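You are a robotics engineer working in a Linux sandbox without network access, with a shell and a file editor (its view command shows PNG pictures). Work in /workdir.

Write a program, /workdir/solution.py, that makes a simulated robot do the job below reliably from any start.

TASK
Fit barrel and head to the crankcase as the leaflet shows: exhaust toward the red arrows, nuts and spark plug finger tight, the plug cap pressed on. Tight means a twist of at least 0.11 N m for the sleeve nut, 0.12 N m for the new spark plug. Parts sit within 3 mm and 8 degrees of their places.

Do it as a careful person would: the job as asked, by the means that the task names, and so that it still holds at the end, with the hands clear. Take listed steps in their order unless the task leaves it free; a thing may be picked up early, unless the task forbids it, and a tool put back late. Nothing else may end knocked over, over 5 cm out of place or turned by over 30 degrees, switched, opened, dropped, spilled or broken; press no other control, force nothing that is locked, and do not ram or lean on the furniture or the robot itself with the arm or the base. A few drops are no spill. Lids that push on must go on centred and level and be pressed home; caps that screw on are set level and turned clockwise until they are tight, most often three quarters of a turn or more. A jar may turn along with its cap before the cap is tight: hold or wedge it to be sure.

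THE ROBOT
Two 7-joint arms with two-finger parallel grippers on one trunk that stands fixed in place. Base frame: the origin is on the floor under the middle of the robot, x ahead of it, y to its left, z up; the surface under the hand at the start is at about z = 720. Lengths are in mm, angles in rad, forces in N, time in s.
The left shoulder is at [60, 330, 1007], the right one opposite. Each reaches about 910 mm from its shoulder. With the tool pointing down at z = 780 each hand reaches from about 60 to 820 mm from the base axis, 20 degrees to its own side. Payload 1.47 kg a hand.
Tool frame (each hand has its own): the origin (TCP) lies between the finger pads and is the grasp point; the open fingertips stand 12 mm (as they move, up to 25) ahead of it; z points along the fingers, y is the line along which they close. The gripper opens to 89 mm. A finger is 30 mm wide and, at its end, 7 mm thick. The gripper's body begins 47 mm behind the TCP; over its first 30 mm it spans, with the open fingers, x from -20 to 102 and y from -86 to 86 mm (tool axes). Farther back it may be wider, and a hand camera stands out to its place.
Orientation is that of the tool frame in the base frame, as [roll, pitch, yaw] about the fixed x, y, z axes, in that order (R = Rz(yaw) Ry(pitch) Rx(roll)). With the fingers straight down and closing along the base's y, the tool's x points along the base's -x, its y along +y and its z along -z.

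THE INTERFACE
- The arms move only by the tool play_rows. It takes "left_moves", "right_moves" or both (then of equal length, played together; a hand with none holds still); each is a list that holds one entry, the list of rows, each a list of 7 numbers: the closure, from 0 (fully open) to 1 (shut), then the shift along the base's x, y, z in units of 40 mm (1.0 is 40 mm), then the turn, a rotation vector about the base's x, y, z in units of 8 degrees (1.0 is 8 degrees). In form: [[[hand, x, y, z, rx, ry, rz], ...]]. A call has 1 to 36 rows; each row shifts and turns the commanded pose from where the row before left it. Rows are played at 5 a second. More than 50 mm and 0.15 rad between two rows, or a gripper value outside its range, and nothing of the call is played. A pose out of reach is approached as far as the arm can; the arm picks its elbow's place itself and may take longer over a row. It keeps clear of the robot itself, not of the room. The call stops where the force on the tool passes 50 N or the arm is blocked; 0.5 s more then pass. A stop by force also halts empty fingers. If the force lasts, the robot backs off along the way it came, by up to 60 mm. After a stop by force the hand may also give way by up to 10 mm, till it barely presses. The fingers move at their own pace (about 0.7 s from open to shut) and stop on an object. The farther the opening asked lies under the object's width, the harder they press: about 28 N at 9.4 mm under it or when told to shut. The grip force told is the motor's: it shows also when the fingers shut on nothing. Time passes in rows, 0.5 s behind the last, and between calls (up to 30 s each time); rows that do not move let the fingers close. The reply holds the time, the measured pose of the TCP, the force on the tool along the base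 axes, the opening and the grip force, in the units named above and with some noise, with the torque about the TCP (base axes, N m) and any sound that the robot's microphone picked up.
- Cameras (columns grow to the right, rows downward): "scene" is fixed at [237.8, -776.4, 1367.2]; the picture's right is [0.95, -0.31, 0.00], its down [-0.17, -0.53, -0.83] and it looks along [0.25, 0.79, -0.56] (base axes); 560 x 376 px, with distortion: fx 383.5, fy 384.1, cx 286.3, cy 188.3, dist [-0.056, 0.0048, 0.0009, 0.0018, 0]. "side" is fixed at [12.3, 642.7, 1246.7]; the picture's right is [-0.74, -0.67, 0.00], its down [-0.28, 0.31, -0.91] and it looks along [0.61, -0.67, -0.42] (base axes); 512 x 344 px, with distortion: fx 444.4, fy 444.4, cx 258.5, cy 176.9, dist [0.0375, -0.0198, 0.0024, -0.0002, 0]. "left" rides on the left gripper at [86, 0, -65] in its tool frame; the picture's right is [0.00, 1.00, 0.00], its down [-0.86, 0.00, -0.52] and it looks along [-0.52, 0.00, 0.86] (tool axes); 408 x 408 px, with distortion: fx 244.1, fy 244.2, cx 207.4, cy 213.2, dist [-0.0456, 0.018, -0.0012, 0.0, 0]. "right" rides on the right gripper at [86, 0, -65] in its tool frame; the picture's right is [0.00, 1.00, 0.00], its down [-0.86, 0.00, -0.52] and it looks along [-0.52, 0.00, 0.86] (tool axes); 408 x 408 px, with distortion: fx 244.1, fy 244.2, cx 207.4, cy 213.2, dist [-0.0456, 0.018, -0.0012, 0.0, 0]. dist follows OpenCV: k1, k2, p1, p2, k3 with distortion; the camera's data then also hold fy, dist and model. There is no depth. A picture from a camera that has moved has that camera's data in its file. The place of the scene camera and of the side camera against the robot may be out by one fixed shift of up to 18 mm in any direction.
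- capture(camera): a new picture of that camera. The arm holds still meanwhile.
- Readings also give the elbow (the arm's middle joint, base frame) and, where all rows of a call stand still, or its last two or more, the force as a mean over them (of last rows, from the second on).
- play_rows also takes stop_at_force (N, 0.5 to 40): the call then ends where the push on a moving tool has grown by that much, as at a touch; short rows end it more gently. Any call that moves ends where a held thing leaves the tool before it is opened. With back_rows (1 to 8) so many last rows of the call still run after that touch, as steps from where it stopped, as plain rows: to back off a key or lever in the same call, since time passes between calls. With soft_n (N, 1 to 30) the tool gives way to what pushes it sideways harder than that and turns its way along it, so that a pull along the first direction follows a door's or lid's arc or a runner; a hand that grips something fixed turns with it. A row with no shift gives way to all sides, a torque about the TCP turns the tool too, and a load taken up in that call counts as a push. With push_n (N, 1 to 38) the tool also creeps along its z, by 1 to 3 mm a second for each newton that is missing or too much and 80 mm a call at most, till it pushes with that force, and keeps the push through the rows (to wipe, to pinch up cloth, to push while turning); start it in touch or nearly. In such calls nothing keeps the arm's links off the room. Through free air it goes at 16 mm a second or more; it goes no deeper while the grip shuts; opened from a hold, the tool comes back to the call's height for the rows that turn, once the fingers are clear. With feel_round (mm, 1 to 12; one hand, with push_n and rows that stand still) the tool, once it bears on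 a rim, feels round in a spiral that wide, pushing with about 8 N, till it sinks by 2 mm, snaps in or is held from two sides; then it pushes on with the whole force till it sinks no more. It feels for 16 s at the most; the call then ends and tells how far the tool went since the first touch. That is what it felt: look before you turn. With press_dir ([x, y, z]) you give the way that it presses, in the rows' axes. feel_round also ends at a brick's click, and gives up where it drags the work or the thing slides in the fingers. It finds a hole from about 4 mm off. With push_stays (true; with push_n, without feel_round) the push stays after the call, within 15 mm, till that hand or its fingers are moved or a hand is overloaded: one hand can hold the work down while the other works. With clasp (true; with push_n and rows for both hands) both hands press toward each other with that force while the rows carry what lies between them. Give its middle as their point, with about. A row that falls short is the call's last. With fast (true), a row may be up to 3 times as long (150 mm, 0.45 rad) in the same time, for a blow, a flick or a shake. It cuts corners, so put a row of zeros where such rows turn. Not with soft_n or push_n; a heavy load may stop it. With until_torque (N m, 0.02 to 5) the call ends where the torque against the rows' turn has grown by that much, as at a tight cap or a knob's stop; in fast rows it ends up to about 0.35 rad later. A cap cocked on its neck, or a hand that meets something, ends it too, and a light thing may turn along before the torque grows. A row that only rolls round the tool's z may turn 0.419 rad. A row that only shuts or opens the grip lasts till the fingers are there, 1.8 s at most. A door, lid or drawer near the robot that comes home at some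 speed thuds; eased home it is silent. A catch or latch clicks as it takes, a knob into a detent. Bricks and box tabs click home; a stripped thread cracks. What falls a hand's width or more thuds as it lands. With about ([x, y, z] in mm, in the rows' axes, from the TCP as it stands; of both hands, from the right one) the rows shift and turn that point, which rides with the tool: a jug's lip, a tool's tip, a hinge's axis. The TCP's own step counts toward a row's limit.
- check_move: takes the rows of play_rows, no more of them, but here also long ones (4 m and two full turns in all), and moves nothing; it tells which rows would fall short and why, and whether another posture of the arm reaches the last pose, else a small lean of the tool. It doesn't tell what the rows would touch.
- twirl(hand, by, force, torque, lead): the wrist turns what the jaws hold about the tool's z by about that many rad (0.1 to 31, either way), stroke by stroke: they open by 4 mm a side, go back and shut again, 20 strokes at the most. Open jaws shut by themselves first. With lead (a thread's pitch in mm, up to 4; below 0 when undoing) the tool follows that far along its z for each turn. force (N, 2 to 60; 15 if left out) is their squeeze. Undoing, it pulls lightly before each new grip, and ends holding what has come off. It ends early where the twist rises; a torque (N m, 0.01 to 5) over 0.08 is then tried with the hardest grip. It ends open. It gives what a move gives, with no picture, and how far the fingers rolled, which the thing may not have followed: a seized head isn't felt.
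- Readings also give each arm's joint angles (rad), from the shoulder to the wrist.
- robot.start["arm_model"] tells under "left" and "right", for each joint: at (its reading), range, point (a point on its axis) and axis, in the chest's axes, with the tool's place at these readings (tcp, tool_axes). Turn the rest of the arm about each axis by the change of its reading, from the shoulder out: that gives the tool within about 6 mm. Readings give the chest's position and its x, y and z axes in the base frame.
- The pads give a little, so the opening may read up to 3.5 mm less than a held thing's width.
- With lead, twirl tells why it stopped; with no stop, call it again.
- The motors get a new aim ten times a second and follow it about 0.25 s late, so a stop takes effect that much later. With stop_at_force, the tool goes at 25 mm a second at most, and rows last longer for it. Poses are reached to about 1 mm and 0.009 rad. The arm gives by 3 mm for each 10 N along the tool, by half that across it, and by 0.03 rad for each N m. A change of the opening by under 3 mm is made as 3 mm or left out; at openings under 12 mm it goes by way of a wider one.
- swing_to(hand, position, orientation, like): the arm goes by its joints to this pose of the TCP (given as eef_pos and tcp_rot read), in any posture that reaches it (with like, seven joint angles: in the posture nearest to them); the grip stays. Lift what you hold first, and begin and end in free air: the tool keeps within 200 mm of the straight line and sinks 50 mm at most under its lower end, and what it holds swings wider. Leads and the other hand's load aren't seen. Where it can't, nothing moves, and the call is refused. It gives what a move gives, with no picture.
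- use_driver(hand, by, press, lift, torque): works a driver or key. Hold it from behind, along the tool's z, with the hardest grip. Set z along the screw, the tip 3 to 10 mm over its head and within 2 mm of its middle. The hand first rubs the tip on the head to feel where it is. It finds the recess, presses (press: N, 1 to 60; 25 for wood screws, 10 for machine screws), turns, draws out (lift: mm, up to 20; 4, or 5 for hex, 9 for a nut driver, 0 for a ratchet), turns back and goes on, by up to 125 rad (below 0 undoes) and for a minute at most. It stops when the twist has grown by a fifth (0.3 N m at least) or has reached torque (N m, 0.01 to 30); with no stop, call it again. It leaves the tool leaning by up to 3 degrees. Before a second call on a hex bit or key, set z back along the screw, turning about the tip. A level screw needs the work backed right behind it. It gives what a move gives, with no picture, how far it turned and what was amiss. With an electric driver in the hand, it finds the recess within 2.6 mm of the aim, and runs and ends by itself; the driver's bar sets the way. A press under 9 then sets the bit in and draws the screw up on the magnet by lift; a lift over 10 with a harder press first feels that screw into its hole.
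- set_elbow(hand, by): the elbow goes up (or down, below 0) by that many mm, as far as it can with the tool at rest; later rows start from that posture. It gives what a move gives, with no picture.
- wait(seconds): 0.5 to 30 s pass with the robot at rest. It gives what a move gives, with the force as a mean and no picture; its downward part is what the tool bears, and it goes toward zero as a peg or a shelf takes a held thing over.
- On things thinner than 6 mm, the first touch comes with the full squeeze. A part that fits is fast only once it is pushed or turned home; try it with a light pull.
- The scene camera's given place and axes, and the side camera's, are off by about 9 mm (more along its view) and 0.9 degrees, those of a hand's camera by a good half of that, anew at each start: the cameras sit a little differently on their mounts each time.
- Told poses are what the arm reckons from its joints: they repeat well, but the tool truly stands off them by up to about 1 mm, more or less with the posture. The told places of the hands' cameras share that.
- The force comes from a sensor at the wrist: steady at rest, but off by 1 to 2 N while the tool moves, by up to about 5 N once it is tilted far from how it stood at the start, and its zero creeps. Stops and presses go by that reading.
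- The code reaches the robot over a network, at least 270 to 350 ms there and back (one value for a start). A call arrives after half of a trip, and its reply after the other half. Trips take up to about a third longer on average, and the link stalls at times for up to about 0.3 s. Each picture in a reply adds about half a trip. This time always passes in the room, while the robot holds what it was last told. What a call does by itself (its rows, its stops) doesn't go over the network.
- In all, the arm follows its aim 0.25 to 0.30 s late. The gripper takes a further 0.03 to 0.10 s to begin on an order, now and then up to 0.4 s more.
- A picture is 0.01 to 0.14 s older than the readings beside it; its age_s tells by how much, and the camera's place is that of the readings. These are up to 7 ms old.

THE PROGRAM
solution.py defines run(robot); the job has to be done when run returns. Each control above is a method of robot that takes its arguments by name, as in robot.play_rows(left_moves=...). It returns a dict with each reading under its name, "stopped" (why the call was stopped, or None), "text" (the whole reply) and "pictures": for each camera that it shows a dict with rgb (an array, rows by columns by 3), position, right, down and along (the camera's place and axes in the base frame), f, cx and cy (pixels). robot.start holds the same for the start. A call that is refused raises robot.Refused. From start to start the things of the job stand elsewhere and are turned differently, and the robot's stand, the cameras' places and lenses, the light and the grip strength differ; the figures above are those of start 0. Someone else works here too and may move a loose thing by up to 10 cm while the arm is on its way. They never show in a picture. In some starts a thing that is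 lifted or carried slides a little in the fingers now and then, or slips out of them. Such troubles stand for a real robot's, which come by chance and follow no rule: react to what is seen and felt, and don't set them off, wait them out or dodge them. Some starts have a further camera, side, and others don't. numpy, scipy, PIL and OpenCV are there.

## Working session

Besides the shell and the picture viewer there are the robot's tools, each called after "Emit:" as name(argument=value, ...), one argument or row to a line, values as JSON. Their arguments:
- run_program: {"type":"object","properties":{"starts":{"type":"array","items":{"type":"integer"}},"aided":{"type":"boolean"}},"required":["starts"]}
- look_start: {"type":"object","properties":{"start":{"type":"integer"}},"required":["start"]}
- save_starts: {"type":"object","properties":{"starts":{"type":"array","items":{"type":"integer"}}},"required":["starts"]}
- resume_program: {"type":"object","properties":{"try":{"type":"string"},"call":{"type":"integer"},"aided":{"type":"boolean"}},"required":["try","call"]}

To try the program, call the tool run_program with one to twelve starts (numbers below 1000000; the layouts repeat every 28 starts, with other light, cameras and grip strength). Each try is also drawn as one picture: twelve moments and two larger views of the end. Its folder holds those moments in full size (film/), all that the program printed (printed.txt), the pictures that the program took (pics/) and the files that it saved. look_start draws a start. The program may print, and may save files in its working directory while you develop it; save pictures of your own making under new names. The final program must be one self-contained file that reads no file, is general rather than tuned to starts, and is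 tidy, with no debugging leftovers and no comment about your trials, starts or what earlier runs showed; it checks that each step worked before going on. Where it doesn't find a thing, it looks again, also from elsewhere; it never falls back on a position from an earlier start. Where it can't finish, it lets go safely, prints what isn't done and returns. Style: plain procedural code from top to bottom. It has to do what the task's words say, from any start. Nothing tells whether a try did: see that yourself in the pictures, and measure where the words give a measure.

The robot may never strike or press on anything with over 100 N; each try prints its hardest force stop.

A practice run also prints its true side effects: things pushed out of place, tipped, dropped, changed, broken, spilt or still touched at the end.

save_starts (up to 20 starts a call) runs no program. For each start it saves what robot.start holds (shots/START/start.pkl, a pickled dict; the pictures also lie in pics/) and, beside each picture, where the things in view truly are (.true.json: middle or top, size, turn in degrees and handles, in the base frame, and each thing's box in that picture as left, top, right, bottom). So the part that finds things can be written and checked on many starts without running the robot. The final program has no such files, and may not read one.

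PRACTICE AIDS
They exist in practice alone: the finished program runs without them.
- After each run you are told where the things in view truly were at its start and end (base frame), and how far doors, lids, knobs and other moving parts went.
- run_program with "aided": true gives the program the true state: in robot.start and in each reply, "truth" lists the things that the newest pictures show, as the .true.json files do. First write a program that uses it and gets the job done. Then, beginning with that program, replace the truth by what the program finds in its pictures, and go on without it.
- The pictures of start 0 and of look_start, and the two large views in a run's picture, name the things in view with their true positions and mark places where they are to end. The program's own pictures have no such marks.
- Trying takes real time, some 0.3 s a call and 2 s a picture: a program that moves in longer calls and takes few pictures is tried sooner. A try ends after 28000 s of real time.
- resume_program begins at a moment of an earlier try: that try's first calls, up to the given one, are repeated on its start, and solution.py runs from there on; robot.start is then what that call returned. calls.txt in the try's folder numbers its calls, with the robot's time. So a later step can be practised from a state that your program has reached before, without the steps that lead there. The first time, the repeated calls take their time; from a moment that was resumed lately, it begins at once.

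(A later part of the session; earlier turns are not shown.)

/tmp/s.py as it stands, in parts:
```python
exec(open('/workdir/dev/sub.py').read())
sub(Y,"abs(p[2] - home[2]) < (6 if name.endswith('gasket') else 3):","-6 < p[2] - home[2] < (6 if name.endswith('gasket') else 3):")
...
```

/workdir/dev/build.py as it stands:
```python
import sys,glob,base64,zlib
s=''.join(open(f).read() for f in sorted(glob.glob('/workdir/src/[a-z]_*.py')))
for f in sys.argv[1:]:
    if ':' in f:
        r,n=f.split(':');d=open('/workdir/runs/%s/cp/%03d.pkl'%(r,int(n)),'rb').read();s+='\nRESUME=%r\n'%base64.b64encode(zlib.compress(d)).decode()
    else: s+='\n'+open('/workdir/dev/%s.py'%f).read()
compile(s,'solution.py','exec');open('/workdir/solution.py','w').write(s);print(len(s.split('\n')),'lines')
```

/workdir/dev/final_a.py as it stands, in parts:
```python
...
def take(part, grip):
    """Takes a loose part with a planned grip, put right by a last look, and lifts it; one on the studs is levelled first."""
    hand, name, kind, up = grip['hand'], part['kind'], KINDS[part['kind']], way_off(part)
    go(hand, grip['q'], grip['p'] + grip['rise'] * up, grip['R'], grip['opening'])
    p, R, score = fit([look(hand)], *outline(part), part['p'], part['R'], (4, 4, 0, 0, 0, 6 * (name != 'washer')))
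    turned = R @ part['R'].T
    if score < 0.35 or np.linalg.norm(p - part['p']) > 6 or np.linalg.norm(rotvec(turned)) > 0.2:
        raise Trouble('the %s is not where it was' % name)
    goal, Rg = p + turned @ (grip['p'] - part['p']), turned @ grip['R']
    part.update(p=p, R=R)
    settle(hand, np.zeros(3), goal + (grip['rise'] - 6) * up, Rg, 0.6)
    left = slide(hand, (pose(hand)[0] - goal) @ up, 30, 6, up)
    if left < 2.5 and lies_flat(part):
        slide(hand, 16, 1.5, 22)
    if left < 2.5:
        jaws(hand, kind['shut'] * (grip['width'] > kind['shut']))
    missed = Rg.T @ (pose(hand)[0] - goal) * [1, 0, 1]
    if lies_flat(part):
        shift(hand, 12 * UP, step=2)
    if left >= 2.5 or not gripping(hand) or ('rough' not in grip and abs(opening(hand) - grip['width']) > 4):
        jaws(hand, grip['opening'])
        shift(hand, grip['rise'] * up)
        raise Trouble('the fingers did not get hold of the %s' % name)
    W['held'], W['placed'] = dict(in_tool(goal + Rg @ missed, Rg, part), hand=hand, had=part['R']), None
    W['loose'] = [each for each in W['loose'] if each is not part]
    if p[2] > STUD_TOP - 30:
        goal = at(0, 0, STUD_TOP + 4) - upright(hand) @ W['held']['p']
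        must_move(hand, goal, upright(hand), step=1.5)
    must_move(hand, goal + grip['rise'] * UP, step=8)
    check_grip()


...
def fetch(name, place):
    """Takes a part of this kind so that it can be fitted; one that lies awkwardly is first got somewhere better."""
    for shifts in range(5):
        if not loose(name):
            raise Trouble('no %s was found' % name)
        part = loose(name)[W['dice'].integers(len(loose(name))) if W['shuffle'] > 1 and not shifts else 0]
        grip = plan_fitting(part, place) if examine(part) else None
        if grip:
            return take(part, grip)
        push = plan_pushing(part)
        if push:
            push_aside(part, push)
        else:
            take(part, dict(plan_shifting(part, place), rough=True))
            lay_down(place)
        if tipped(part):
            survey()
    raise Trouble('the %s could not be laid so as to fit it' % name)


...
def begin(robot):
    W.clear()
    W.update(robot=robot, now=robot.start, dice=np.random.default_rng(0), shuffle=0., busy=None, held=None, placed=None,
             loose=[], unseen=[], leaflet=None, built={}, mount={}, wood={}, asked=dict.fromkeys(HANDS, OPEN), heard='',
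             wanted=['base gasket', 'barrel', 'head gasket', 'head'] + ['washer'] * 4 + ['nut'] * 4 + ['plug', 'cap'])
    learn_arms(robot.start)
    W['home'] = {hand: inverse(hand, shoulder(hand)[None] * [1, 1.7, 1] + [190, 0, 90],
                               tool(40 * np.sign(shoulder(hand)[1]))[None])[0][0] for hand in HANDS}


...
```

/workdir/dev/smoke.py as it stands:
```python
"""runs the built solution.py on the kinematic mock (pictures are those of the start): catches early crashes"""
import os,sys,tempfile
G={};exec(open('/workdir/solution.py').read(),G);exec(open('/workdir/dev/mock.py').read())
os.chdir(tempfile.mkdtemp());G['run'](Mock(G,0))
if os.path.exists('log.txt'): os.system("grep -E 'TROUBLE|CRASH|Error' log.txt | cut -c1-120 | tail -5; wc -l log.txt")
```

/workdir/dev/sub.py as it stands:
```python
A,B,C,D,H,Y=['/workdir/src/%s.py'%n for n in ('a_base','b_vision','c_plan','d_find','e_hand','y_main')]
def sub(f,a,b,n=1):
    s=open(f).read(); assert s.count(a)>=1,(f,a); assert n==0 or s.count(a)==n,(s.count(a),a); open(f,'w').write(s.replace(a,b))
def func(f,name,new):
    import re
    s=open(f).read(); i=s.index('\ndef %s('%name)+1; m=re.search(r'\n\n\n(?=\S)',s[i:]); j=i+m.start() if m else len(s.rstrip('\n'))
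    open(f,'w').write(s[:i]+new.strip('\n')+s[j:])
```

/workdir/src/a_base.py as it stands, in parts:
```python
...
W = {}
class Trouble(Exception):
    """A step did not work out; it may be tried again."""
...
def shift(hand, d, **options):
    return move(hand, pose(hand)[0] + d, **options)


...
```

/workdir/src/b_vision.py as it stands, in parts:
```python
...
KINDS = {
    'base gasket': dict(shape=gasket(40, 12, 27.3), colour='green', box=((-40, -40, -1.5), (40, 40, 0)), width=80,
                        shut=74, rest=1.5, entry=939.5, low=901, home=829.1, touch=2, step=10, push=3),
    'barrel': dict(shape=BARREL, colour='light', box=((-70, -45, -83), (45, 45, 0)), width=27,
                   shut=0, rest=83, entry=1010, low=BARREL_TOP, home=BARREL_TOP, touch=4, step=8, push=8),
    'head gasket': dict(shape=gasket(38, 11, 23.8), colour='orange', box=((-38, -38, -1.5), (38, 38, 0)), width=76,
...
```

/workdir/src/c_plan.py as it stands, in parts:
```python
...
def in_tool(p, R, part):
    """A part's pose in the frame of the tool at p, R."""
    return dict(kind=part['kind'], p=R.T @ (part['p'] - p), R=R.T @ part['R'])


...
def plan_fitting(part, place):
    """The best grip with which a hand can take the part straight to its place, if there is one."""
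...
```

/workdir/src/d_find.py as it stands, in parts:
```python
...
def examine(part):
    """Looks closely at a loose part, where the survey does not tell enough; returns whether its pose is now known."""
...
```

```bash
cd /workdir; cat dev/t_plan.py; cat dev/lay.py | head -40; python - <<'E'
exec(open('dev/sub.py').read())
sub(H,"    if score < 0.35 or np.linalg.norm(p - part['p']) > 6","    if score < max(0.35 - 0.05 * W['shuffle'], 0.22) or np.linalg.norm(p - part['p']) > 6")
sub(H,"""        shift(hand, grip['rise'] * up)
        raise Trouble('the fingers did not get hold of the %s' % name)
    W['held'], W['placed'] = dict(in_tool(goal + Rg @ missed, Rg, part), hand=hand, had=part['R']), None
""","""        shift(hand, grip['rise'] * up)
        W['misses'] += 1
        raise Trouble('the fingers did not get hold of the %s' % name)
    W.update(held=dict(in_tool(goal + Rg @ missed, Rg, part), hand=hand, had=part['R']), placed=None, misses=0)
""")
sub(H,"""        grip = plan_fitting(part, place) if examine(part) else None
""","""        elusive = W['misses'] > 1 and 'radius' in KINDS[name]
        grip = plan_fitting(part, place) if examine(part) and not elusive else None
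""")
sub(H,"""one that lies awkwardly is first got somewhere better.""","""one that is awkward to take is first got somewhere better.""")
sub(Y,"""heard='',
             wanted=""","""heard='',
             misses=0, wanted=""")
E
grep -n "misses" src/*.py
```

```text
exec(open('/workdir/dev/dv.py').read())
import sys;sys.path.insert(0,'/workdir/dev');import lay
exec(open('/workdir/dev/off.py').read())
for L in map(int,sys.argv[1:]):
    world(L);W["leaflet"]=(at(170,110,0),np.eye(3));W["fixtures"]=fixtures();t=time.time();out=[]
    for n,name in enumerate(['base gasket','barrel','head gasket','head']+['washer']*4+['nut']*4+['plug','cap']):
        c=[p for p in W['loose'] if p['kind']==name]
        if not c: out.append(name+':?');build(name,n%4,at(*STUDS[n%4]) if name in('washer','nut') else at(0,0,0));continue
        part=c[0];place=at(*STUDS[n%4]) if name in('washer','nut') else at(0,0,0);s=name[:6]
        for flip in ((0,1) if 'radius' in KINDS[name] else (0,)):
            if flip: part['R']=part['R']@turn([1,0,0],180)
            g=plan_fitting(part,place);tag=''
            if g is None:
                try: g=plan_shifting(part,place);tag='S'
                except Trouble: pass
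            s+=' FAIL%s'%np.round(part['p'][:2]-at(0,0,0)[:2]) if g is None else ' %s%s%d/%.0f'%(tag,g['hand'][0],round(np.degrees(np.arccos(np.clip(-g['R'][2,2],-1,1)))),g['cost'])
        W['loose']=[p for p in W['loose'] if p is not part]
        if name in('nut','plug'):
            try: r=plan_strokes(np.r_[place[:2],952.4 if name=='nut' else 957],*((14,10.5) if name=='nut' else (21,9)));s+=' [%s%d,%d]'%(r[0][0],r[1],r[3])
            except Trouble: s+=' [FAIL]'
        build(name,n%4,place);out+=[s] if 'FAIL' in s or any(int(x.split('/')[1])>8 for x in s.split() if '/' in x) else []
    print(L,'%.0fs'%(time.time()-t),'; '.join(out))
import re,ast
def layouts():
    L={};k=None
    for l in open('/workdir/truth.txt'):
        if l.startswith('=='): k=int(l.split()[1]);L[k]=[]
        else:
            m=re.match(r'\s+([a-z ]+) (\[.*?\]) (\[.*?\]) (\S+) (\S+) (\[.*\])',l)
            L[k].append(dict(name=m[1],c=ast.literal_eval(m[2]),yaw=float(m[4]),tilt=float(m[5]),z=ast.literal_eval(m[6])))
    return L
def centre(T):
    for n,d in (('crankcase',(0,0)),('base gasket',(70,185)),('head gasket',(70,300))):
        for t in T:
            if t['name']==n: return [t['c'][0]-d[0],t['c'][1]-d[1]]
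if __name__=='__main__':
    for k,T in layouts().items():
        cc=centre(T)
        print(k,'CC(%d,%d)'%tuple(cc[:2]),' '.join('%s(%d,%d%s)'%({'cylinder barrel':'B','finned head':'H','sleeve nut':'n','new spark plug':'P','plug cap':'C'}[t['name']],t['c'][0]-cc[0],t['c'][1]-cc[1],'' if (t['tilt'] in(0,90) and t['z'][0]>731) else ',t%d z%d'%(t['tilt'],t['c'][2])) for t in T if t['name'] in('cylinder barrel','finned head','sleeve nut','new spark plug','plug cap')))
src/b_vision.py:206:    def misses(x):
src/b_vision.py:216:            miss = misses(x)
src/b_vision.py:217:            J = np.array([misses(x + 0.02 * step) - miss for step in np.eye(len(x))]).T / 0.02
src/b_vision.py:220:    return (*moved(x), (np.abs(misses(x)) < 0.7).sum() / max(sum(pair[3] for pair in pairs), 12))
src/e_hand.py:63:        W['misses'] += 1
src/e_hand.py:65:    W.update(held=dict(in_tool(goal + Rg @ missed, Rg, part), hand=hand, had=part['R']), placed=None, misses=0)
src/e_hand.py:144:        elusive = W['misses'] > 1 and 'radius' in KINDS[name]
src/y_main.py:9:             misses=0, wanted=['base gasket', 'barrel', 'head gasket', 'head'] + ['washer'] * 4 + ['nut'] * 4 + ['plug', 'cap'])
```

```bash
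cd /workdir; export OMP_NUM_THREADS=1 OPENBLAS_NUM_THREADS=1; (python dev/t_plan.py $(seq 0 13) > /tmp/pl1.txt 2>&1 &); timeout 560 python dev/t_plan.py $(seq 14 27) > /tmp/pl2.txt 2>&1; sleep 5; cat /tmp/pl1.txt /tmp/pl2.txt
```

```text
14 22s 
15 20s washer:?; washer:?
16 23s 
17 15s 
18 13s 
19 7s 
20 13s 
21 23s 
22 8s 
23 22s nut Sr63/14 Sl15/10 [l0,240]
24 21s nut Sl52/8 Sl48/9 [l0,240]
25 15s 
26 12s 
27 13s 
```

```bash
sleep 90; cat /tmp/pl1.txt; cd /workdir; cat dev/off.py; python dev/lay.py | sed -n '1p;6p;12p;24,28p'
```

```text
0 25s 
1 32s nut Sl56/4 l55/9 [l0,240]
2 23s 
3 23s nut Sr61/16 Sr61/16 [l24,60]
4 25s washer:?
5 24s 
6 17s 
7 9s 
8 8s 
9 18s nut Sr62/18 Sr61/16 [l0,240]
10 15s nut Sr65/11 Sl65/12 [r0,240]
11 16s 
12 20s cap Sr17/8 Sr14/14
13 20s 
def build(name,k,place):
    W['built'][name+str(k)]=room_taken(name,place,0)
NAMES={'cylinder barrel':'barrel','finned head':'head','sleeve nut':'nut','new spark plug':'plug','plug cap':'cap','washer':'washer','base gasket':'base gasket','head gasket':'head gasket'}
def true_part(name,c,yaw,tilt):
    k=NAMES[name];p=np.array(c,float);R=turn(UP,yaw+90)
    if k=='barrel': p=p+R@[12.3,0,0];p[2]+=41.7
    elif k=='head': p[2]-=19
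    elif k=='washer': p[2]+=.6
    elif 'gasket' in k: p[2]+=.5
    else:
        R=turn(UP,yaw+(0 if k=='plug' else 90))@turn([0,1,0],tilt)@turn(UP,30)
        if tilt==90 and k=='plug': p[2]+=.5
    return dict(kind=k,p=p,R=R)
def world(L):
    T=lay.layouts()[L];c=lay.centre(T);st=pickle.load(open('/workdir/shots/%d/start.pkl'%L,'rb'));learn_arms(st);W['now']=dict(st)
    W.update(engine=(np.array([*c,0.]),np.eye(3)),exhaust=np.eye(3),dice=np.random.default_rng(0),shuffle=0,busy='left',held=None,unseen=[],leaflet=None);W['fixtures']=fixtures()
    W['built']={};place_engine(np.array([*c,0.]),np.eye(3))
    W['home']={h:inverse(h,np.array([shoulder(h)*[1,1.7,1]+[190,0,90]]),tool(40*np.sign(shoulder(h)[1]))[None])[0][0] for h in HANDS}
    W['loose']=[true_part(t['name'],t['c'],t['yaw'],t['tilt']) for t in T if t['name'] in NAMES]
0 CC(543,-25) B(-139,179) H(-50,315) n(-154,-167) n(-27,-140) n(-15,-379) n(98,-99) P(103,95) C(-124,63)
5 CC(543,75) B(-133,176) H(-130,347) n(-78,-222) n(128,-25) n(121,-228) n(-114,-13) P(32,-140) C(15,-360)
11 CC(643,-25) B(-78,178) H(-93,352) n(-137,-186) n(73,-348) n(-71,-122) n(-32,-156) P(-104,-12,t106 z744) C(-29,-326)
23 CC(493,-75) B(-112,186) H(-44,362) n(126,-279) n(103,7) n(-100,-347) n(-114,-150) P(116,49) C(130,-173)
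24 CC(543,-25) B(-118,180) H(-109,345) n(-60,-154) n(-104,-105) n(129,3) n(-83,-363) P(-33,-282) C(-159,-69)
25 CC(493,25) B(-61,227) H(-61,362) n(-1,127) n(59,-399,t90 z727) n(-130,-84) n(-104,-309) P(-157,-15) C(21,-195)
26 CC(593,25) B(-83,175) H(-119,345) n(-39,-202) n(110,52) n(-22,-254) n(-102,-320) P(-102,-268) C(-52,-141)
27 CC(593,-175) B(-127,188) H(-54,368) n(97,-123) n(-59,-375) n(25,-139) n(54,-359) P(-20,-151) C(-22,-209)
```

```bash
cd /workdir; python dev/build.py wrap; python dev/smoke.py | tail -1; python dev/m_late.py | tail -3
```

```text
2095 lines
130: Stopped: the work was not found. Not done: base gasket, barrel, head gasket, head, washer, washer, washer, washer, nut, nut, nut, nut, plug, cap.
the plug did not get tight
ok
ok2
```

Emit:
run_program(
  starts=[1685,1691,1704,1706,1707,1680,1699,1683,1689,1703,1692,1681],
)

```text
start 1685: the program ran to its end; ended at 1832 s after 981 calls; force stops 0; side effects: none; picture: runs/048_start1685/film.png
truly, at the start (base frame, mm): base gasket middle [613.0, 260.0, 745.0], turned -90.0 degrees; cylinder barrel middle [410.0, 251.0, 773.0], turned -70.0 degrees; head gasket middle [613.0, 375.0, 745.0], turned -90.0 degrees; finned head middle [413.0, 422.0, 751.0], turned 149.0 degrees; washer middle [613.0, -85.0, 743.0], turned -90.0 degrees; washer middle [613.0, -135.0, 743.0], turned -90.0 degrees; washer middle [613.0, -185.0, 743.0], turned -90.0 degrees; washer middle [613.0, -235.0, 743.0], turned -90.0 degrees; sleeve nut middle [465.0, -147.0, 739.0], turned 110.0 degrees; sleeve nut middle [671.0, 50.0, 739.0], turned 16.0 degrees; sleeve nut middle [664.0, -153.0, 739.0], turned -171.0 degrees; sleeve nut middle [429.0, 62.0, 739.0], turned -5.0 degrees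; new spark plug middle [575.0, -65.0, 742.0], turned -34.0 degrees; plug cap middle [558.0, -285.0, 742.0], turned -131.0 degrees; crankcase middle [543.0, 75.0, 835.0], turned -90.0 degrees; leaflet middle [786.0, 272.0, 995.0], turned -92.0 degrees
truly, at the end (base frame, mm): base gasket middle [543.0, 75.0, 829.0], turned -91.0 degrees; cylinder barrel middle [530.0, 74.0, 860.0], turned -90.0 degrees; head gasket middle [542.0, 75.0, 902.0], turned -90.0 degrees; finned head middle [543.0, 75.0, 922.0], turned 90.0 degrees; washer middle [516.0, 101.0, 918.0], turned -22.0 degrees; washer middle [515.0, 47.0, 918.0], turned -21.0 degrees; washer middle [570.0, 47.0, 918.0], turned -20.0 degrees; washer middle [569.0, 101.0, 918.0], turned -53.0 degrees; sleeve nut middle [516.0, 102.0, 936.0], turned 147.0 degrees; sleeve nut middle [570.0, 48.0, 936.0], turned -174.0 degrees; sleeve nut middle [516.0, 48.0, 936.0], turned 125.0 degrees; sleeve nut middle [570.0, 102.0, 936.0], turned -123.0 degrees; new spark plug middle [543.0, 75.0, 962.0], turned 134.0 degrees; plug cap middle [543.0, 75.0, 990.0], turned 142.0 degrees

start 1691: the program ran to its end; ended at 2176 s after 1128 calls; force stops 0; side effects: none; picture: runs/048_start1691/film.png
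truly, at the start (base frame, mm): base gasket middle [713.0, 160.0, 745.0], turned -90.0 degrees; cylinder barrel middle [565.0, 153.0, 773.0], turned -108.0 degrees; head gasket middle [713.0, 275.0, 745.0], turned -90.0 degrees; finned head middle [550.0, 327.0, 751.0], turned 121.0 degrees; washer middle [713.0, -185.0, 743.0], turned -90.0 degrees; washer middle [713.0, -235.0, 743.0], turned -90.0 degrees; washer middle [713.0, -285.0, 743.0], turned -90.0 degrees; washer middle [713.0, -335.0, 743.0], turned -90.0 degrees; sleeve nut middle [506.0, -211.0, 739.0], turned -131.0 degrees; sleeve nut middle [716.0, -373.0, 739.0], turned 179.0 degrees; sleeve nut middle [572.0, -147.0, 739.0], turned 3.0 degrees; sleeve nut middle [611.0, -181.0, 739.0], turned -35.0 degrees; new spark plug middle [539.0, -37.0, 744.0], turned -131.0 degrees; plug cap middle [614.0, -351.0, 742.0], turned -140.0 degrees; crankcase middle [643.0, -25.0, 835.0], turned -90.0 degrees
truly, at the end (base frame, mm): base gasket middle [644.0, -25.0, 829.0], turned -91.0 degrees; cylinder barrel middle [631.0, -25.0, 860.0], turned -91.0 degrees; head gasket middle [644.0, -25.0, 902.0], turned -90.0 degrees; finned head middle [644.0, -26.0, 922.0], turned 89.0 degrees; washer middle [671.0, -53.0, 918.0], turned -36.0 degrees; washer middle [617.0, 2.0, 918.0], turned -5.0 degrees; washer middle [616.0, -52.0, 918.0], turned -37.0 degrees; washer middle [671.0, 1.0, 918.0], turned -115.0 degrees; sleeve nut middle [617.0, 2.0, 936.0], turned 124.0 degrees; sleeve nut middle [617.0, -52.0, 936.0], turned 97.0 degrees; sleeve nut middle [671.0, -52.0, 936.0], turned 128.0 degrees; sleeve nut middle [671.0, 2.0, 936.0], turned 130.0 degrees; new spark plug middle [644.0, -26.0, 962.0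], turned -153.0 degrees; plug cap middle [644.0, -26.0, 990.0], turned 146.0 degrees

start 1704: the program ran to its end; ended at 2452 s after 1337 calls; force stops 0; side effects: none; picture: runs/048_start1704/film.png
truly, at the start (base frame, mm): base gasket middle [613.0, 160.0, 745.0], turned -90.0 degrees; cylinder barrel middle [424.0, 155.0, 773.0], turned -90.0 degrees; head gasket middle [613.0, 275.0, 745.0], turned -90.0 degrees; finned head middle [434.0, 320.0, 751.0], turned 177.0 degrees; washer middle [613.0, -185.0, 743.0], turned -90.0 degrees; washer middle [613.0, -235.0, 743.0], turned -90.0 degrees; washer middle [613.0, -285.0, 743.0], turned -90.0 degrees; washer middle [613.0, -335.0, 743.0], turned -90.0 degrees; sleeve nut middle [483.0, -179.0, 739.0], turned 30.0 degrees; sleeve nut middle [439.0, -130.0, 739.0], turned -145.0 degrees; sleeve nut middle [672.0, -22.0, 739.0], turned 20.0 degrees; sleeve nut middle [460.0, -388.0, 739.0], turned 20.0 degrees; new spark plug middle [510.0, -307.0, 742.0], turned -128.0 degrees; plug cap middle [384.0, -94.0, 742.0], turned -47.0 degrees; crankcase middle [543.0, -25.0, 835.0], turned -90.0 degrees
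truly, at the end (base frame, mm): cylinder barrel middle [530.0, -25.0, 860.0], turned -91.0 degrees; head gasket middle [542.0, -24.0, 902.0], turned -90.0 degrees; finned head middle [542.0, -25.0, 922.0], turned 90.0 degrees; washer middle [570.0, 2.0, 918.0], turned -77.0 degrees; washer middle [516.0, 2.0, 918.0], turned -37.0 degrees; washer middle [569.0, -52.0, 918.0], turned -21.0 degrees; washer middle [516.0, -52.0, 918.0], turned -26.0 degrees; sleeve nut middle [516.0, 2.0, 936.0], turned -147.0 degrees; sleeve nut middle [570.0, 2.0, 936.0], turned -127.0 degrees; sleeve nut middle [570.0, -52.0, 936.0], turned 32.0 degrees; sleeve nut middle [516.0, -52.0, 936.0], turned 109.0 degrees; new spark plug middle [542.0, -25.0, 962.0], turned 108.0 degrees; plug cap middle [542.0, -25.0, 990.0], turned 109.0 degrees

start 1706: the program ran to its end; ended at 1723 s after 929 calls; force stops 0; side effects: none; picture: runs/048_start1706/film.png
truly, at the start (base frame, mm): base gasket middle [663.0, 210.0, 745.0], turned -90.0 degrees; cylinder barrel middle [510.0, 200.0, 773.0], turned 44.0 degrees; head gasket middle [663.0, 325.0, 745.0], turned -90.0 degrees; finned head middle [474.0, 370.0, 751.0], turned -169.0 degrees; washer middle [663.0, -135.0, 743.0], turned -90.0 degrees; washer middle [663.0, -185.0, 743.0], turned -90.0 degrees; washer middle [663.0, -235.0, 743.0], turned -90.0 degrees; washer middle [663.0, -285.0, 743.0], turned -90.0 degrees; sleeve nut middle [554.0, -177.0, 739.0], turned 68.0 degrees; sleeve nut middle [703.0, 77.0, 739.0], turned -98.0 degrees; sleeve nut middle [571.0, -229.0, 739.0], turned -167.0 degrees; sleeve nut middle [491.0, -295.0, 739.0], turned 52.0 degrees; new spark plug middle [491.0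, -243.0, 742.0], turned -177.0 degrees; plug cap middle [541.0, -116.0, 742.0], turned -60.0 degrees; crankcase middle [593.0, 25.0, 835.0], turned -90.0 degrees
truly, at the end (base frame, mm): base gasket middle [593.0, 25.0, 829.0], turned -90.0 degrees; cylinder barrel middle [580.0, 25.0, 860.0], turned -90.0 degrees; head gasket middle [592.0, 25.0, 902.0], turned -89.0 degrees; finned head middle [593.0, 24.0, 922.0], turned -90.0 degrees; washer middle [620.0, -2.0, 918.0], turned 7.0 degrees; washer middle [565.0, -2.0, 918.0], turned -140.0 degrees; washer middle [620.0, 51.0, 918.0], turned 10.0 degrees; washer middle [566.0, 52.0, 918.0], turned -121.0 degrees; sleeve nut middle [620.0, -2.0, 936.0], turned 116.0 degrees; sleeve nut middle [566.0, -2.0, 936.0], turned -131.0 degrees; sleeve nut middle [620.0, 52.0, 936.0], turned 129.0 degrees; sleeve nut middle [566.0, 52.0, 936.0], turned 124.0 degrees; new spark plug middle [593.0, 24.0, 962.0], turned -115.0 degrees; plug cap middle [593.0, 24.0, 990.0], turned 126.0 degrees

start 1707: the program ran to its end; ended at 1926 s after 1032 calls; force stops 0; side effects: none; picture: runs/048_start1707/film.png
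truly, at the start (base frame, mm): base gasket middle [663.0, 10.0, 745.0], turned -90.0 degrees; cylinder barrel middle [466.0, 13.0, 773.0], turned 12.0 degrees; head gasket middle [663.0, 125.0, 745.0], turned -90.0 degrees; finned head middle [539.0, 193.0, 751.0], turned 14.0 degrees; washer middle [663.0, -335.0, 743.0], turned -90.0 degrees; washer middle [663.0, -385.0, 743.0], turned -90.0 degrees; washer middle [663.0, -435.0, 743.0], turned -90.0 degrees; washer middle [663.0, -485.0, 743.0], turned -90.0 degrees; sleeve nut middle [690.0, -298.0, 739.0], turned 156.0 degrees; sleeve nut middle [534.0, -550.0, 739.0], turned -157.0 degrees; sleeve nut middle [618.0, -314.0, 739.0], turned 27.0 degrees; sleeve nut middle [647.0, -534.0, 739.0], turned 25.0 degrees; new spark plug middle [573.0, -326.0, 742.0], turned 58.0 degrees; plug cap middle [571.0, -384.0, 742.0], turned -48.0 degrees; crankcase middle [593.0, -175.0, 835.0], turned -90.0 degrees
truly, at the end (base frame, mm): base gasket middle [593.0, -175.0, 829.0], turned -91.0 degrees; cylinder barrel middle [581.0, -175.0, 860.0], turned -90.0 degrees; head gasket middle [594.0, -175.0, 902.0], turned -90.0 degrees; finned head middle [594.0, -175.0, 922.0], turned -90.0 degrees; washer middle [567.0, -147.0, 918.0], turned 32.0 degrees; washer middle [620.0, -202.0, 918.0], turned 11.0 degrees; washer middle [620.0, -148.0, 918.0], turned 19.0 degrees; washer middle [567.0, -201.0, 918.0], turned 2.0 degrees; sleeve nut middle [621.0, -148.0, 936.0], turned 142.0 degrees; sleeve nut middle [567.0, -148.0, 936.0], turned 78.0 degrees; sleeve nut middle [567.0, -202.0, 936.0], turned -57.0 degrees; sleeve nut middle [621.0, -202.0, 936.0], turned 139.0 degrees; new spark plug middle [594.0, -175.0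, 962.0], turned 154.0 degrees; plug cap middle [594.0, -175.0, 990.0], turned 81.0 degrees

start 1680: the program ran to its end; ended at 1981 s after 1082 calls; force stops 0; side effects: none; picture: runs/048_start1680/film.png
truly, at the start (base frame, mm): base gasket middle [613.0, 160.0, 745.0], turned -90.0 degrees; cylinder barrel middle [404.0, 154.0, 773.0], turned -66.0 degrees; head gasket middle [613.0, 275.0, 745.0], turned -90.0 degrees; finned head middle [493.0, 290.0, 751.0], turned -90.0 degrees; washer middle [613.0, -185.0, 743.0], turned -90.0 degrees; washer middle [613.0, -235.0, 743.0], turned -90.0 degrees; washer middle [613.0, -285.0, 743.0], turned -90.0 degrees; washer middle [613.0, -335.0, 743.0], turned -90.0 degrees; sleeve nut middle [389.0, -192.0, 739.0], turned -153.0 degrees; sleeve nut middle [516.0, -165.0, 739.0], turned -55.0 degrees; sleeve nut middle [528.0, -404.0, 739.0], turned 65.0 degrees; sleeve nut middle [641.0, -124.0, 739.0], turned -85.0 degrees; new spark plug middle [646.0, 70.0, 742.0], turned 164.0 degrees; plug cap middle [419.0, 38.0, 742.0], turned -164.0 degrees; crankcase middle [543.0, -25.0, 835.0], turned -90.0 degrees; engine board middle [513.0, -25.0, 734.0], turned -90.0 degrees
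truly, at the end (base frame, mm): base gasket middle [544.0, -27.0, 829.0], turned -90.0 degrees; cylinder barrel middle [531.0, -27.0, 860.0], turned -90.0 degrees; head gasket middle [543.0, -27.0, 902.0], turned -90.0 degrees; finned head middle [544.0, -27.0, 922.0], turned -91.0 degrees; washer middle [516.0, -53.0, 918.0], turned -121.0 degrees; washer middle [517.0, 0.0, 918.0], turned -121.0 degrees; washer middle [571.0, -54.0, 918.0], turned -109.0 degrees; washer middle [572.0, 0.0, 918.0], turned -137.0 degrees; sleeve nut middle [517.0, -53.0, 936.0], turned 109.0 degrees; sleeve nut middle [571.0, -54.0, 936.0], turned -148.0 degrees; sleeve nut middle [517.0, 1.0, 936.0], turned 93.0 degrees; sleeve nut middle [571.0, 0.0, 936.0], turned -127.0 degrees; new spark plug middle [544.0, -27.0, 962.0], turned -114.0 degrees; plug cap middle [544.0, -27.0, 990.0], turned -122.0 degrees

start 1699: the program ran to its end; ended at 1692 s after 895 calls; force stops 0; side effects: none; picture: runs/048_start1699/film.png
truly, at the start (base frame, mm): base gasket middle [563.0, 210.0, 745.0], turned -90.0 degrees; cylinder barrel middle [399.0, 214.0, 773.0], turned 63.0 degrees; head gasket middle [563.0, 325.0, 745.0], turned -90.0 degrees; finned head middle [436.0, 382.0, 751.0], turned 171.0 degrees; washer middle [563.0, -135.0, 743.0], turned -90.0 degrees; washer middle [563.0, -185.0, 743.0], turned -90.0 degrees; washer middle [563.0, -235.0, 743.0], turned -90.0 degrees; washer middle [563.0, -285.0, 743.0], turned -90.0 degrees; sleeve nut middle [398.0, -273.0, 739.0], turned 67.0 degrees; sleeve nut middle [459.0, -193.0, 739.0], turned -114.0 degrees; sleeve nut middle [607.0, -106.0, 739.0], turned -89.0 degrees; sleeve nut middle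 [388.0, -148.0, 739.0], turned 41.0 degrees; new spark plug middle [361.0, -190.0, 742.0], turned 171.0 degrees; plug cap middle [476.0, -321.0, 742.0], turned -18.0 degrees; crankcase middle [493.0, 25.0, 835.0], turned -90.0 degrees; leaflet middle [742.0, 215.0, 995.0], turned -90.0 degrees
truly, at the end (base frame, mm): cylinder barrel middle [481.0, 24.0, 860.0], turned -90.0 degrees; head gasket middle [494.0, 25.0, 902.0], turned -90.0 degrees; finned head middle [494.0, 25.0, 922.0], turned 90.0 degrees; washer middle [466.0, 51.0, 918.0], turned -16.0 degrees; washer middle [521.0, -3.0, 918.0], turned -76.0 degrees; washer middle [466.0, -2.0, 918.0], turned -106.0 degrees; washer middle [521.0, 51.0, 918.0], turned -90.0 degrees; sleeve nut middle [466.0, 51.0, 936.0], turned 114.0 degrees; sleeve nut middle [520.0, 51.0, 936.0], turned -128.0 degrees; sleeve nut middle [520.0, -3.0, 936.0], turned -133.0 degrees; sleeve nut middle [466.0, -3.0, 936.0], turned 108.0 degrees; new spark plug middle [494.0, 25.0, 962.0], turned -96.0 degrees; plug cap middle [494.0, 25.0, 990.0], turned 108.0 degrees; clutch cover middle [456.0, -667.0, 740.0], turned -90.0 degrees; spark plug middle [641.0, 551.0, 926.0], turned -90.0 degrees

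start 1683: the program ran to its end; ended at 2570 s after 1267 calls; force stops 0; side effects: none; picture: runs/048_start1683/film.png
truly, at the start (base frame, mm): base gasket middle [763.0, 160.0, 745.0], turned -90.0 degrees; cylinder barrel middle [626.0, 155.0, 773.0], turned -90.0 degrees; head gasket middle [763.0, 275.0, 745.0], turned -90.0 degrees; finned head middle [659.0, 329.0, 751.0], turned 90.0 degrees; washer middle [763.0, -185.0, 743.0], turned -90.0 degrees; washer middle [763.0, -235.0, 743.0], turned -90.0 degrees; washer middle [763.0, -285.0, 743.0], turned -90.0 degrees; washer middle [763.0, -335.0, 743.0], turned -90.0 degrees; sleeve nut middle [857.0, -29.0, 727.0], turned 7.0 degrees; sleeve nut middle [747.0, -404.0, 739.0], turned -53.0 degrees; sleeve nut middle [654.0, -340.0, 739.0], turned -132.0 degrees; sleeve nut middle [562.0, -235.0, 739.0], turned -6.0 degrees; new spark plug middle [556.0, 8.0, 742.0], turned -123.0 degrees; plug cap middle [634.0, -156.0, 742.0], turned -61.0 degrees
truly, at the end (base frame, mm): base gasket middle [693.0, -25.0, 829.0], turned -90.0 degrees; cylinder barrel middle [681.0, -25.0, 860.0], turned -91.0 degrees; head gasket middle [694.0, -25.0, 902.0], turned -91.0 degrees; finned head middle [694.0, -25.0, 922.0], turned 89.0 degrees; washer middle [666.0, -52.0, 918.0], turned -100.0 degrees; washer middle [667.0, 2.0, 918.0], turned -97.0 degrees; sleeve nut middle [666.0, 2.0, 936.0], turned 34.0 degrees; sleeve nut middle [720.0, 2.0, 936.0], turned 142.0 degrees; sleeve nut middle [720.0, -52.0, 936.0], turned 125.0 degrees; sleeve nut middle [666.0, -52.0, 936.0], turned 121.0 degrees; new spark plug middle [694.0, -25.0, 962.0], turned 165.0 degrees; plug cap middle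 [694.0, -25.0, 990.0], turned -176.0 degrees

start 1689: the program ran to its end; ended at 1912 s after 948 calls; force stops 0; side effects: none; picture: runs/048_start1689/film.png
truly, at the start (base frame, mm): base gasket middle [563.0, 110.0, 745.0], turned -90.0 degrees; cylinder barrel middle [396.0, 111.0, 773.0], turned 116.0 degrees; head gasket middle [563.0, 225.0, 745.0], turned -90.0 degrees; finned head middle [443.0, 240.0, 751.0], turned -90.0 degrees; washer middle [563.0, -235.0, 743.0], turned -90.0 degrees; washer middle [563.0, -285.0, 743.0], turned -90.0 degrees; washer middle [563.0, -335.0, 743.0], turned -90.0 degrees; washer middle [563.0, -385.0, 743.0], turned -90.0 degrees; sleeve nut middle [381.0, -174.0, 739.0], turned 59.0 degrees; sleeve nut middle [640.0, -74.0, 727.0], turned 15.0 degrees; sleeve nut middle [451.0, -424.0, 739.0], turned -58.0 degrees; sleeve nut middle [382.0, -294.0, 739.0], turned 95.0 degrees; new spark plug middle [337.0, -364.0, 742.0], turned 93.0 degrees; plug cap middle [381.0, -231.0, 742.0], turned 43.0 degrees; crankcase middle [493.0, -75.0, 835.0], turned -90.0 degrees; leaflet middle [742.0, 115.0, 995.0], turned -90.0 degrees
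truly, at the end (base frame, mm): base gasket middle [493.0, -76.0, 829.0], turned -90.0 degrees; cylinder barrel middle [481.0, -75.0, 860.0], turned -90.0 degrees; head gasket middle [494.0, -75.0, 902.0], turned -90.0 degrees; finned head middle [494.0, -76.0, 922.0], turned -90.0 degrees; washer middle [520.0, -103.0, 918.0], turned 4.0 degrees; washer middle [467.0, -48.0, 918.0], turned 1.0 degrees; washer middle [466.0, -102.0, 918.0], turned -2.0 degrees; washer middle [520.0, -49.0, 918.0], turned 106.0 degrees; sleeve nut middle [520.0, -48.0, 936.0], turned 95.0 degrees; sleeve nut middle [466.0, -102.0, 936.0], turned 153.0 degrees; sleeve nut middle [520.0, -102.0, 936.0], turned -43.0 degrees; sleeve nut middle [466.0, -48.0, 936.0], turned 82.0 degrees; new spark plug middle [494.0, -76.0, 962.0], turned 90.0 degrees; plug cap middle [494.0, -76.0, 990.0], turned -123.0 degrees; old engine middle [686.0, 644.0, 852.0], turned -90.0 degrees; spark plug middle [641.0, 451.0, 926.0], turned -90.0 degrees

start 1703: the program ran to its end; ended at 2063 s after 1054 calls; force stops 0; side effects: none; picture: runs/048_start1703/film.png
truly, at the start (base frame, mm): base gasket middle [563.0, 110.0, 745.0], turned -90.0 degrees; cylinder barrel middle [381.0, 111.0, 773.0], turned -49.0 degrees; head gasket middle [563.0, 225.0, 745.0], turned -90.0 degrees; finned head middle [449.0, 287.0, 751.0], turned 75.0 degrees; washer middle [563.0, -235.0, 743.0], turned -90.0 degrees; washer middle [563.0, -285.0, 743.0], turned -90.0 degrees; washer middle [563.0, -335.0, 743.0], turned -90.0 degrees; washer middle [563.0, -385.0, 743.0], turned -90.0 degrees; sleeve nut middle [619.0, -354.0, 739.0], turned 7.0 degrees; sleeve nut middle [596.0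, -68.0, 739.0], turned 43.0 degrees; sleeve nut middle [393.0, -422.0, 739.0], turned -173.0 degrees; sleeve nut middle [379.0, -225.0, 739.0], turned 128.0 degrees; new spark plug middle [609.0, -26.0, 742.0], turned -26.0 degrees; plug cap middle [623.0, -248.0, 742.0], turned 126.0 degrees; crankcase middle [493.0, -75.0, 835.0], turned -90.0 degrees; engine board middle [463.0, -75.0, 734.0], turned -90.0 degrees
truly, at the end (base frame, mm): base gasket middle [493.0, -75.0, 829.0], turned -90.0 degrees; cylinder barrel middle [480.0, -75.0, 860.0], turned -90.0 degrees; head gasket middle [492.0, -75.0, 902.0], turned -90.0 degrees; finned head middle [493.0, -76.0, 922.0], turned 90.0 degrees; washer middle [466.0, -48.0, 918.0], turned -30.0 degrees; washer middle [520.0, -103.0, 918.0], turned -31.0 degrees; washer middle [465.0, -102.0, 918.0], turned -32.0 degrees; washer middle [520.0, -48.0, 918.0], turned -31.0 degrees; sleeve nut middle [466.0, -102.0, 936.0], turned -148.0 degrees; sleeve nut middle [520.0, -48.0, 936.0], turned 37.0 degrees; sleeve nut middle [520.0, -102.0, 936.0], turned -150.0 degrees; sleeve nut middle [466.0, -48.0, 936.0], turned -133.0 degrees; new spark plug middle [493.0, -76.0, 962.0], turned -135.0 degrees; plug cap middle [493.0, -76.0, 990.0], turned -153.0 degrees; old engine middle [686.0, 644.0, 852.0], turned -90.0 degrees; spark plug middle [641.0, 451.0, 926.0], turned -90.0 degrees

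start 1692: the program ran to its end; ended at 1957 s after 1006 calls; force stops 0; side effects: none; picture: runs/048_start1692/film.png
truly, at the start (base frame, mm): base gasket middle [563.0, 210.0, 745.0], turned -90.0 degrees; cylinder barrel middle [400.0, 202.0, 773.0], turned 176.0 degrees; head gasket middle [563.0, 325.0, 745.0], turned -90.0 degrees; finned head middle [359.0, 335.0, 751.0], turned -156.0 degrees; washer middle [563.0, -135.0, 743.0], turned -90.0 degrees; washer middle [563.0, -185.0, 743.0], turned -90.0 degrees; washer middle [563.0, -235.0, 743.0], turned -90.0 degrees; washer middle [563.0, -285.0, 743.0], turned -90.0 degrees; sleeve nut middle [381.0, 47.0, 739.0], turned 109.0 degrees; sleeve nut middle [435.0, -258.0, 739.0], turned -88.0 degrees; sleeve nut middle [355.0, -134.0, 739.0], turned 15.0 degrees; sleeve nut middle [382.0, -302.0, 739.0], turned -63.0 degrees; new spark plug middle [393.0, -247.0, 742.0], turned -146.0 degrees; plug cap middle [598.0, 7.0, 742.0], turned 122.0 degrees; crankcase middle [493.0, 25.0, 835.0], turned -90.0 degrees; leaflet middle [725.0, 219.0, 995.0], turned -89.0 degrees
truly, at the end (base frame, mm): base gasket middle [494.0, 25.0, 829.0], turned -90.0 degrees; cylinder barrel middle [481.0, 25.0, 860.0], turned -90.0 degrees; head gasket middle [493.0, 24.0, 902.0], turned -90.0 degrees; finned head middle [494.0, 24.0, 922.0], turned 90.0 degrees; sleeve nut middle [521.0, 52.0, 936.0], turned -131.0 degrees; sleeve nut middle [520.0, -2.0, 936.0], turned -132.0 degrees; sleeve nut middle [466.0, -2.0, 936.0], turned 107.0 degrees; sleeve nut middle [467.0, 52.0, 936.0], turned 110.0 degrees; new spark plug middle [494.0, 24.0, 962.0], turned -105.0 degrees; plug cap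 middle [494.0, 24.0, 990.0], turned 138.0 degrees; clutch cover middle [456.0, -667.0, 740.0], turned -90.0 degrees; spark plug middle [641.0, 551.0, 926.0], turned -90.0 degrees

start 1681: the program ran to its end; ended at 2069 s after 1110 calls; force stops 0; side effects: none; picture: runs/048_start1681/film.png
truly, at the start (base frame, mm): base gasket middle [463.0, 510.0, 745.0], turned -90.0 degrees; cylinder barrel middle [311.0, 635.0, 773.0], turned 177.0 degrees; head gasket middle [463.0, 625.0, 745.0], turned -90.0 degrees; finned head middle [243.0, 342.0, 751.0], turned 12.0 degrees; washer middle [463.0, 165.0, 743.0], turned -90.0 degrees; washer middle [463.0, 115.0, 743.0], turned -90.0 degrees; washer middle [463.0, 65.0, 743.0], turned -90.0 degrees; washer middle [463.0, 15.0, 743.0], turned -90.0 degrees; sleeve nut middle [246.0, 9.0, 739.0], turned 25.0 degrees; sleeve nut middle [546.0, 304.0, 737.0], turned 2.0 degrees; sleeve nut middle [386.0, -9.0, 739.0], turned 12.0 degrees; sleeve nut middle [433.0, 169.0, 739.0], turned -2.0 degrees; new spark plug middle [536.0, 71.0, 735.0], turned -8.0 degrees; plug cap middle [297.0, 6.0, 742.0], turned 74.0 degrees; cover screw middle [785.0, 94.0, 996.0], turned -89.0 degrees; hammer middle [686.0, 123.0, 861.0], turned -93.0 degrees
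truly, at the end (base frame, mm): base gasket middle [394.0, 325.0, 829.0], turned -90.0 degrees; cylinder barrel middle [381.0, 325.0, 860.0], turned -90.0 degrees; head gasket middle [394.0, 325.0, 902.0], turned -91.0 degrees; finned head middle [394.0, 325.0, 922.0], turned 90.0 degrees; washer middle [421.0, 352.0, 918.0], turned 86.0 degrees; washer middle [367.0, 352.0, 918.0], turned 58.0 degrees; washer middle [367.0, 299.0, 918.0], turned 103.0 degrees; washer middle [421.0, 299.0, 918.0], turned -156.0 degrees; sleeve nut middle [367.0, 352.0, 936.0], turned 30.0 degrees; sleeve nut middle [367.0, 298.0, 936.0], turned -164.0 degrees; sleeve nut middle [421.0, 352.0, 936.0], turned -36.0 degrees; sleeve nut middle [421.0, 298.0, 936.0], turned -123.0 degrees; new spark plug middle [394.0, 325.0, 962.0], turned -179.0 degrees; plug cap middle [394.0, 325.0, 990.0], turned -123.0 degrees; leaflet middle [642.0, 515.0, 995.0], turned -90.0 degrees; crankcase middle [394.0, 325.0, 835.0], turned -90.0 degrees
```

```bash
cd /workdir; cat dev/ends.py dev/tq.py; python dev/ends.py 048; for d in runs/048_*; do echo $d; grep -a "TROUBLE\|CRASH" $d/log.txt | cut -c1-160; done
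```

```text
import re,sys,glob
for f in sorted(sum([glob.glob('/workdir/runs/%s*/log.txt'%a) for a in sys.argv[1:]],[])):
    cur=[];out=[]
    for l in open(f):
        m=re.search(r'^(\d+) .*\. . \[(.*?)\] \[(.*?)\] (\S+) w([\d.]+)/(\d+) (\S+)(.*)',l)
        if m and 'screw_in' in m[7] and ('arc' in m[7] or m[7].startswith('jaws')):
            if int(m[6])>=5: cur.append('%s/%s%s'%(m[4].replace('0.','.'),m[5],'!'*bool(m[8].strip())));g=m[6]
            else: last=cur;op=m[4];cur=[]
        if 'DONE nut' in l or 'DONE plug' in l: out.append(' '.join(last[-4:])+' >'+op.replace('0.','.'))
    if out: print(f.split('/')[-2][9:],g+'N',' | '.join(out))
import re,sys,glob,numpy as np
for f in sorted(glob.glob('/workdir/runs/%s_*/log.txt'%sys.argv[1]),key=lambda f:int(re.search(r'start(\d+)',f)[1])):
    L=[l for l in open(f) if ' . ' in l];out=[]
    def P(l):
        m=re.search(r'\[(.*?)\] \[(.*?)\] (\S+) w([\d.]+)/(\d+)',l);return np.array(m[1].split(),float),np.array(m[2].split(),float),float(m[3]),float(m[4]),int(m[5])
    n=0;peak=0
    for a,b,c in zip(L,L[1:],L[2:]):
        if 'arc<screw_in' in a: n+=1
        if 'arc<screw_in' in a and 'jaws<screw_in' in b and ' screw_in' in c:
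            A,B=P(a),P(b);out.append('%.2f(w%.1f,%d)'%(A[2]-B[2],A[3],n));n=0;g=A[4]
    print(re.search(r'start(\d+)',f)[1],'grip',g if out else '',' '.join(out))
1680 28N -.06/14.8 -.10/14.4 .10/14.4! .21/14.4 >-.02 | .07/14.4! .15/14.8 .19/14.8 >-.01 | -.06/14.8 -.09/14.4 .08/14.4! .23/14.8 >.00 | .07/14.0 .08/14.0 -.01/14.0! .21/14.0 >-.01 | -.20/20.8! .17/20.8 .19/20.8 >-.02
1681 28N .15/14.3 .15/14.3 .13/14.8 .15/15.1 >-.04 | -.13/14.8 -.15/14.3 .05/14.3! .20/14.3 >-.02 | .11/14.0 .16/14.3 >-.02 | .02/15.1! .11/15.1 .18/15.7 >-.03 | .02/20.7 -.03/20.7! .16/20.7 .33/21.3 >-.03
1683 28N .13/14.4! .22/14.4 >.01 | -.13/14.4 .01/14.0 .13/14.0 .19/14.4 >.01 | .15/14.4 .15/14.8 .14/14.8 .15/15.2 >-.02 | -.13/14.8 -.07/14.4 .09/14.0! .19/14.4 >-.02 | -.01/22.4 -.05/22.0 .04/20.8! .47/21.2 >.04
1685 23N -.07/14.8 -.09/14.4 .08/14.4! .22/14.8 >-.01 | .15/14.4 .13/14.4 .15/14.8 .18/15.1 >-.01 | .09/14.4! .15/14.4 .12/14.8 .14/15.1 >-.02 | .12/14.0 .18/14.4 .17/14.8 .10/15.1 >-.01 | .38/21.2 >.00
1689 28N -.02/15.3 -.07/14.7 .13/14.4! .22/14.7 >.01 | -.06/14.7 .18/14.4! .20/14.7 .20/15.3 >.02 | .14/14.1 .18/14.1 .20/14.1 .22/14.4 >.01 | -.03/15.3 -.05/14.7 .14/14.4! .23/14.7 >.03 | .09/21.9! .44/22.5 >.04
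1691 28N .16/14.4 .19/14.4 .22/14.4 >.01 | -.16/14.1! .15/14.1 .22/14.1 >.01 | .03/14.1! .17/14.1 .19/14.1 .20/14.4 >.00 | .08/14.4! .25/14.8 >.01 | .46/22.9 >.01
1692 28N .06/15.3! .17/15.3 .15/15.5 .19/15.5 >-.01 | -.10/14.0! .16/14.4 .22/14.4 >.00 | -.12/14.0! .13/14.0 .15/14.4 .19/14.4 >.00 | .09/14.4! .24/14.8 >.01 | .07/21.1! .53/21.6 >-.02
1699 28N .12/14.4! .22/14.8 >.01 | .13/14.8! .17/14.8 .27/15.1 >.01 | -.10/14.0! .20/14.0 >.00 | -.03/14.0! .16/14.0 .21/14.4 >.00 | -.10/20.9! .17/20.9 .21/20.9 >.02
1703 29N .18/15.6 >.00 | .08/14.5! .15/14.7 .13/14.7 .19/15.2 >-.02 | .00/15.2! .16/15.2 .17/15.6 >-.03 | .04/14.0! .21/14.5 >-.02 | .04/22.1! .44/22.3 >-.02
1704 28N .19/14.4 >-.02 | -.07/14.8 -.11/14.4 .07/14.4! .18/14.8 >-.02 | .10/14.4! .24/14.8 >.02 | -.21/13.9! .19/13.9 .22/14.4 >.03 | .12/21.1! .53/21.6 >.01
1706 28N -.04/14.0! .19/14.4 .21/14.4 >.00 | .06/14.8 .22/15.2 >-.01 | -.09/14.4 -.03/14.0 .16/14.0 .21/14.4 >.00 | .17/14.0 .20/14.4 >.00 | .10/20.8 .15/20.8 .20/20.8 >-.01
1707 28N -.12/14.4 -.03/14.0 .07/14.0! .19/14.4 >-.02 | .06/14.8! .11/15.2 .21/15.2 >-.02 | -.12/14.4 .11/14.4! .14/14.4 .21/14.8 >-.01 | -.09/14.8 -.11/14.4 .10/14.0! .19/14.4 >-.01 | -.22/20.8! .18/20.8 >-.01
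runs/048_start1680
91 154 TROUBLE the barrel is not where it was take
568 954 TROUBLE swing_to was refused: it found no way there; nothing moved travel<put_on
runs/048_start1681
468 802 TROUBLE the nut is not where it was examine_rod
537 930 TROUBLE the left arm did not get where it was sent (stopped (left hand): the held thing left the tool; the commanded pose is now the measured one) trave
568 979 TROUBLE swing_to was refused: it found no way there; nothing moved travel<put_on
568 982 TROUBLE the left arm did not get where it was sent (stopped (left hand): the held thing left the tool; the commanded pose is now the measured one) trave
runs/048_start1683
165 263 TROUBLE the head is not where it was take
257 399 TROUBLE the washer does not show in its place run
runs/048_start1685
569 1025 TROUBLE the nut is not where it was examine_rod
runs/048_start1689
51 92 TROUBLE the base gasket is not where it was take
runs/048_start1691
104 168 TROUBLE the right arm did not get where it was sent (stopped (right hand): the held thing left the tool; the commanded pose is now the measured one) tra
155 274 TROUBLE the barrel is not where it was take
runs/048_start1692
155 265 TROUBLE the head is not where it was take
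runs/048_start1699
runs/048_start1703
972 1929 TROUBLE swing_to was refused: it found no way there; nothing moved travel<look_at<examine_rod
973 1932 TROUBLE swing_to was refused: it found no way there; nothing moved travel<look_at<examine_rod
974 1934 TROUBLE swing_to was refused: it found no way there; nothing moved travel<look_at<examine_rod
runs/048_start1704
444 710 TROUBLE the nut is not in the fingers screw_in
484 783 TROUBLE the nut is not in the fingers screw_in
526 862 TROUBLE the nut is not in the fingers screw_in
564 938 TROUBLE the nut is not in the fingers screw_in
603 1014 TROUBLE the nut is not in the fingers screw_in
643 1088 TROUBLE the nut is not in the fingers screw_in
1225 2288 TROUBLE swing_to was refused: it found no way there; nothing moved travel<look_at<examine_rod
1226 2291 TROUBLE swing_to was refused: it found no way there; nothing moved travel<look_at<examine_rod
1227 2293 TROUBLE swing_to was refused: it found no way there; nothing moved travel<look_at<examine_rod
runs/048_start1706
382 588 TROUBLE swing_to was refused: it found no way there; nothing moved travel<put_on
444 740 TROUBLE the nut is not where it was examine_rod
runs/048_start1707
600 1066 TROUBLE the nut is not where it was examine_rod
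```

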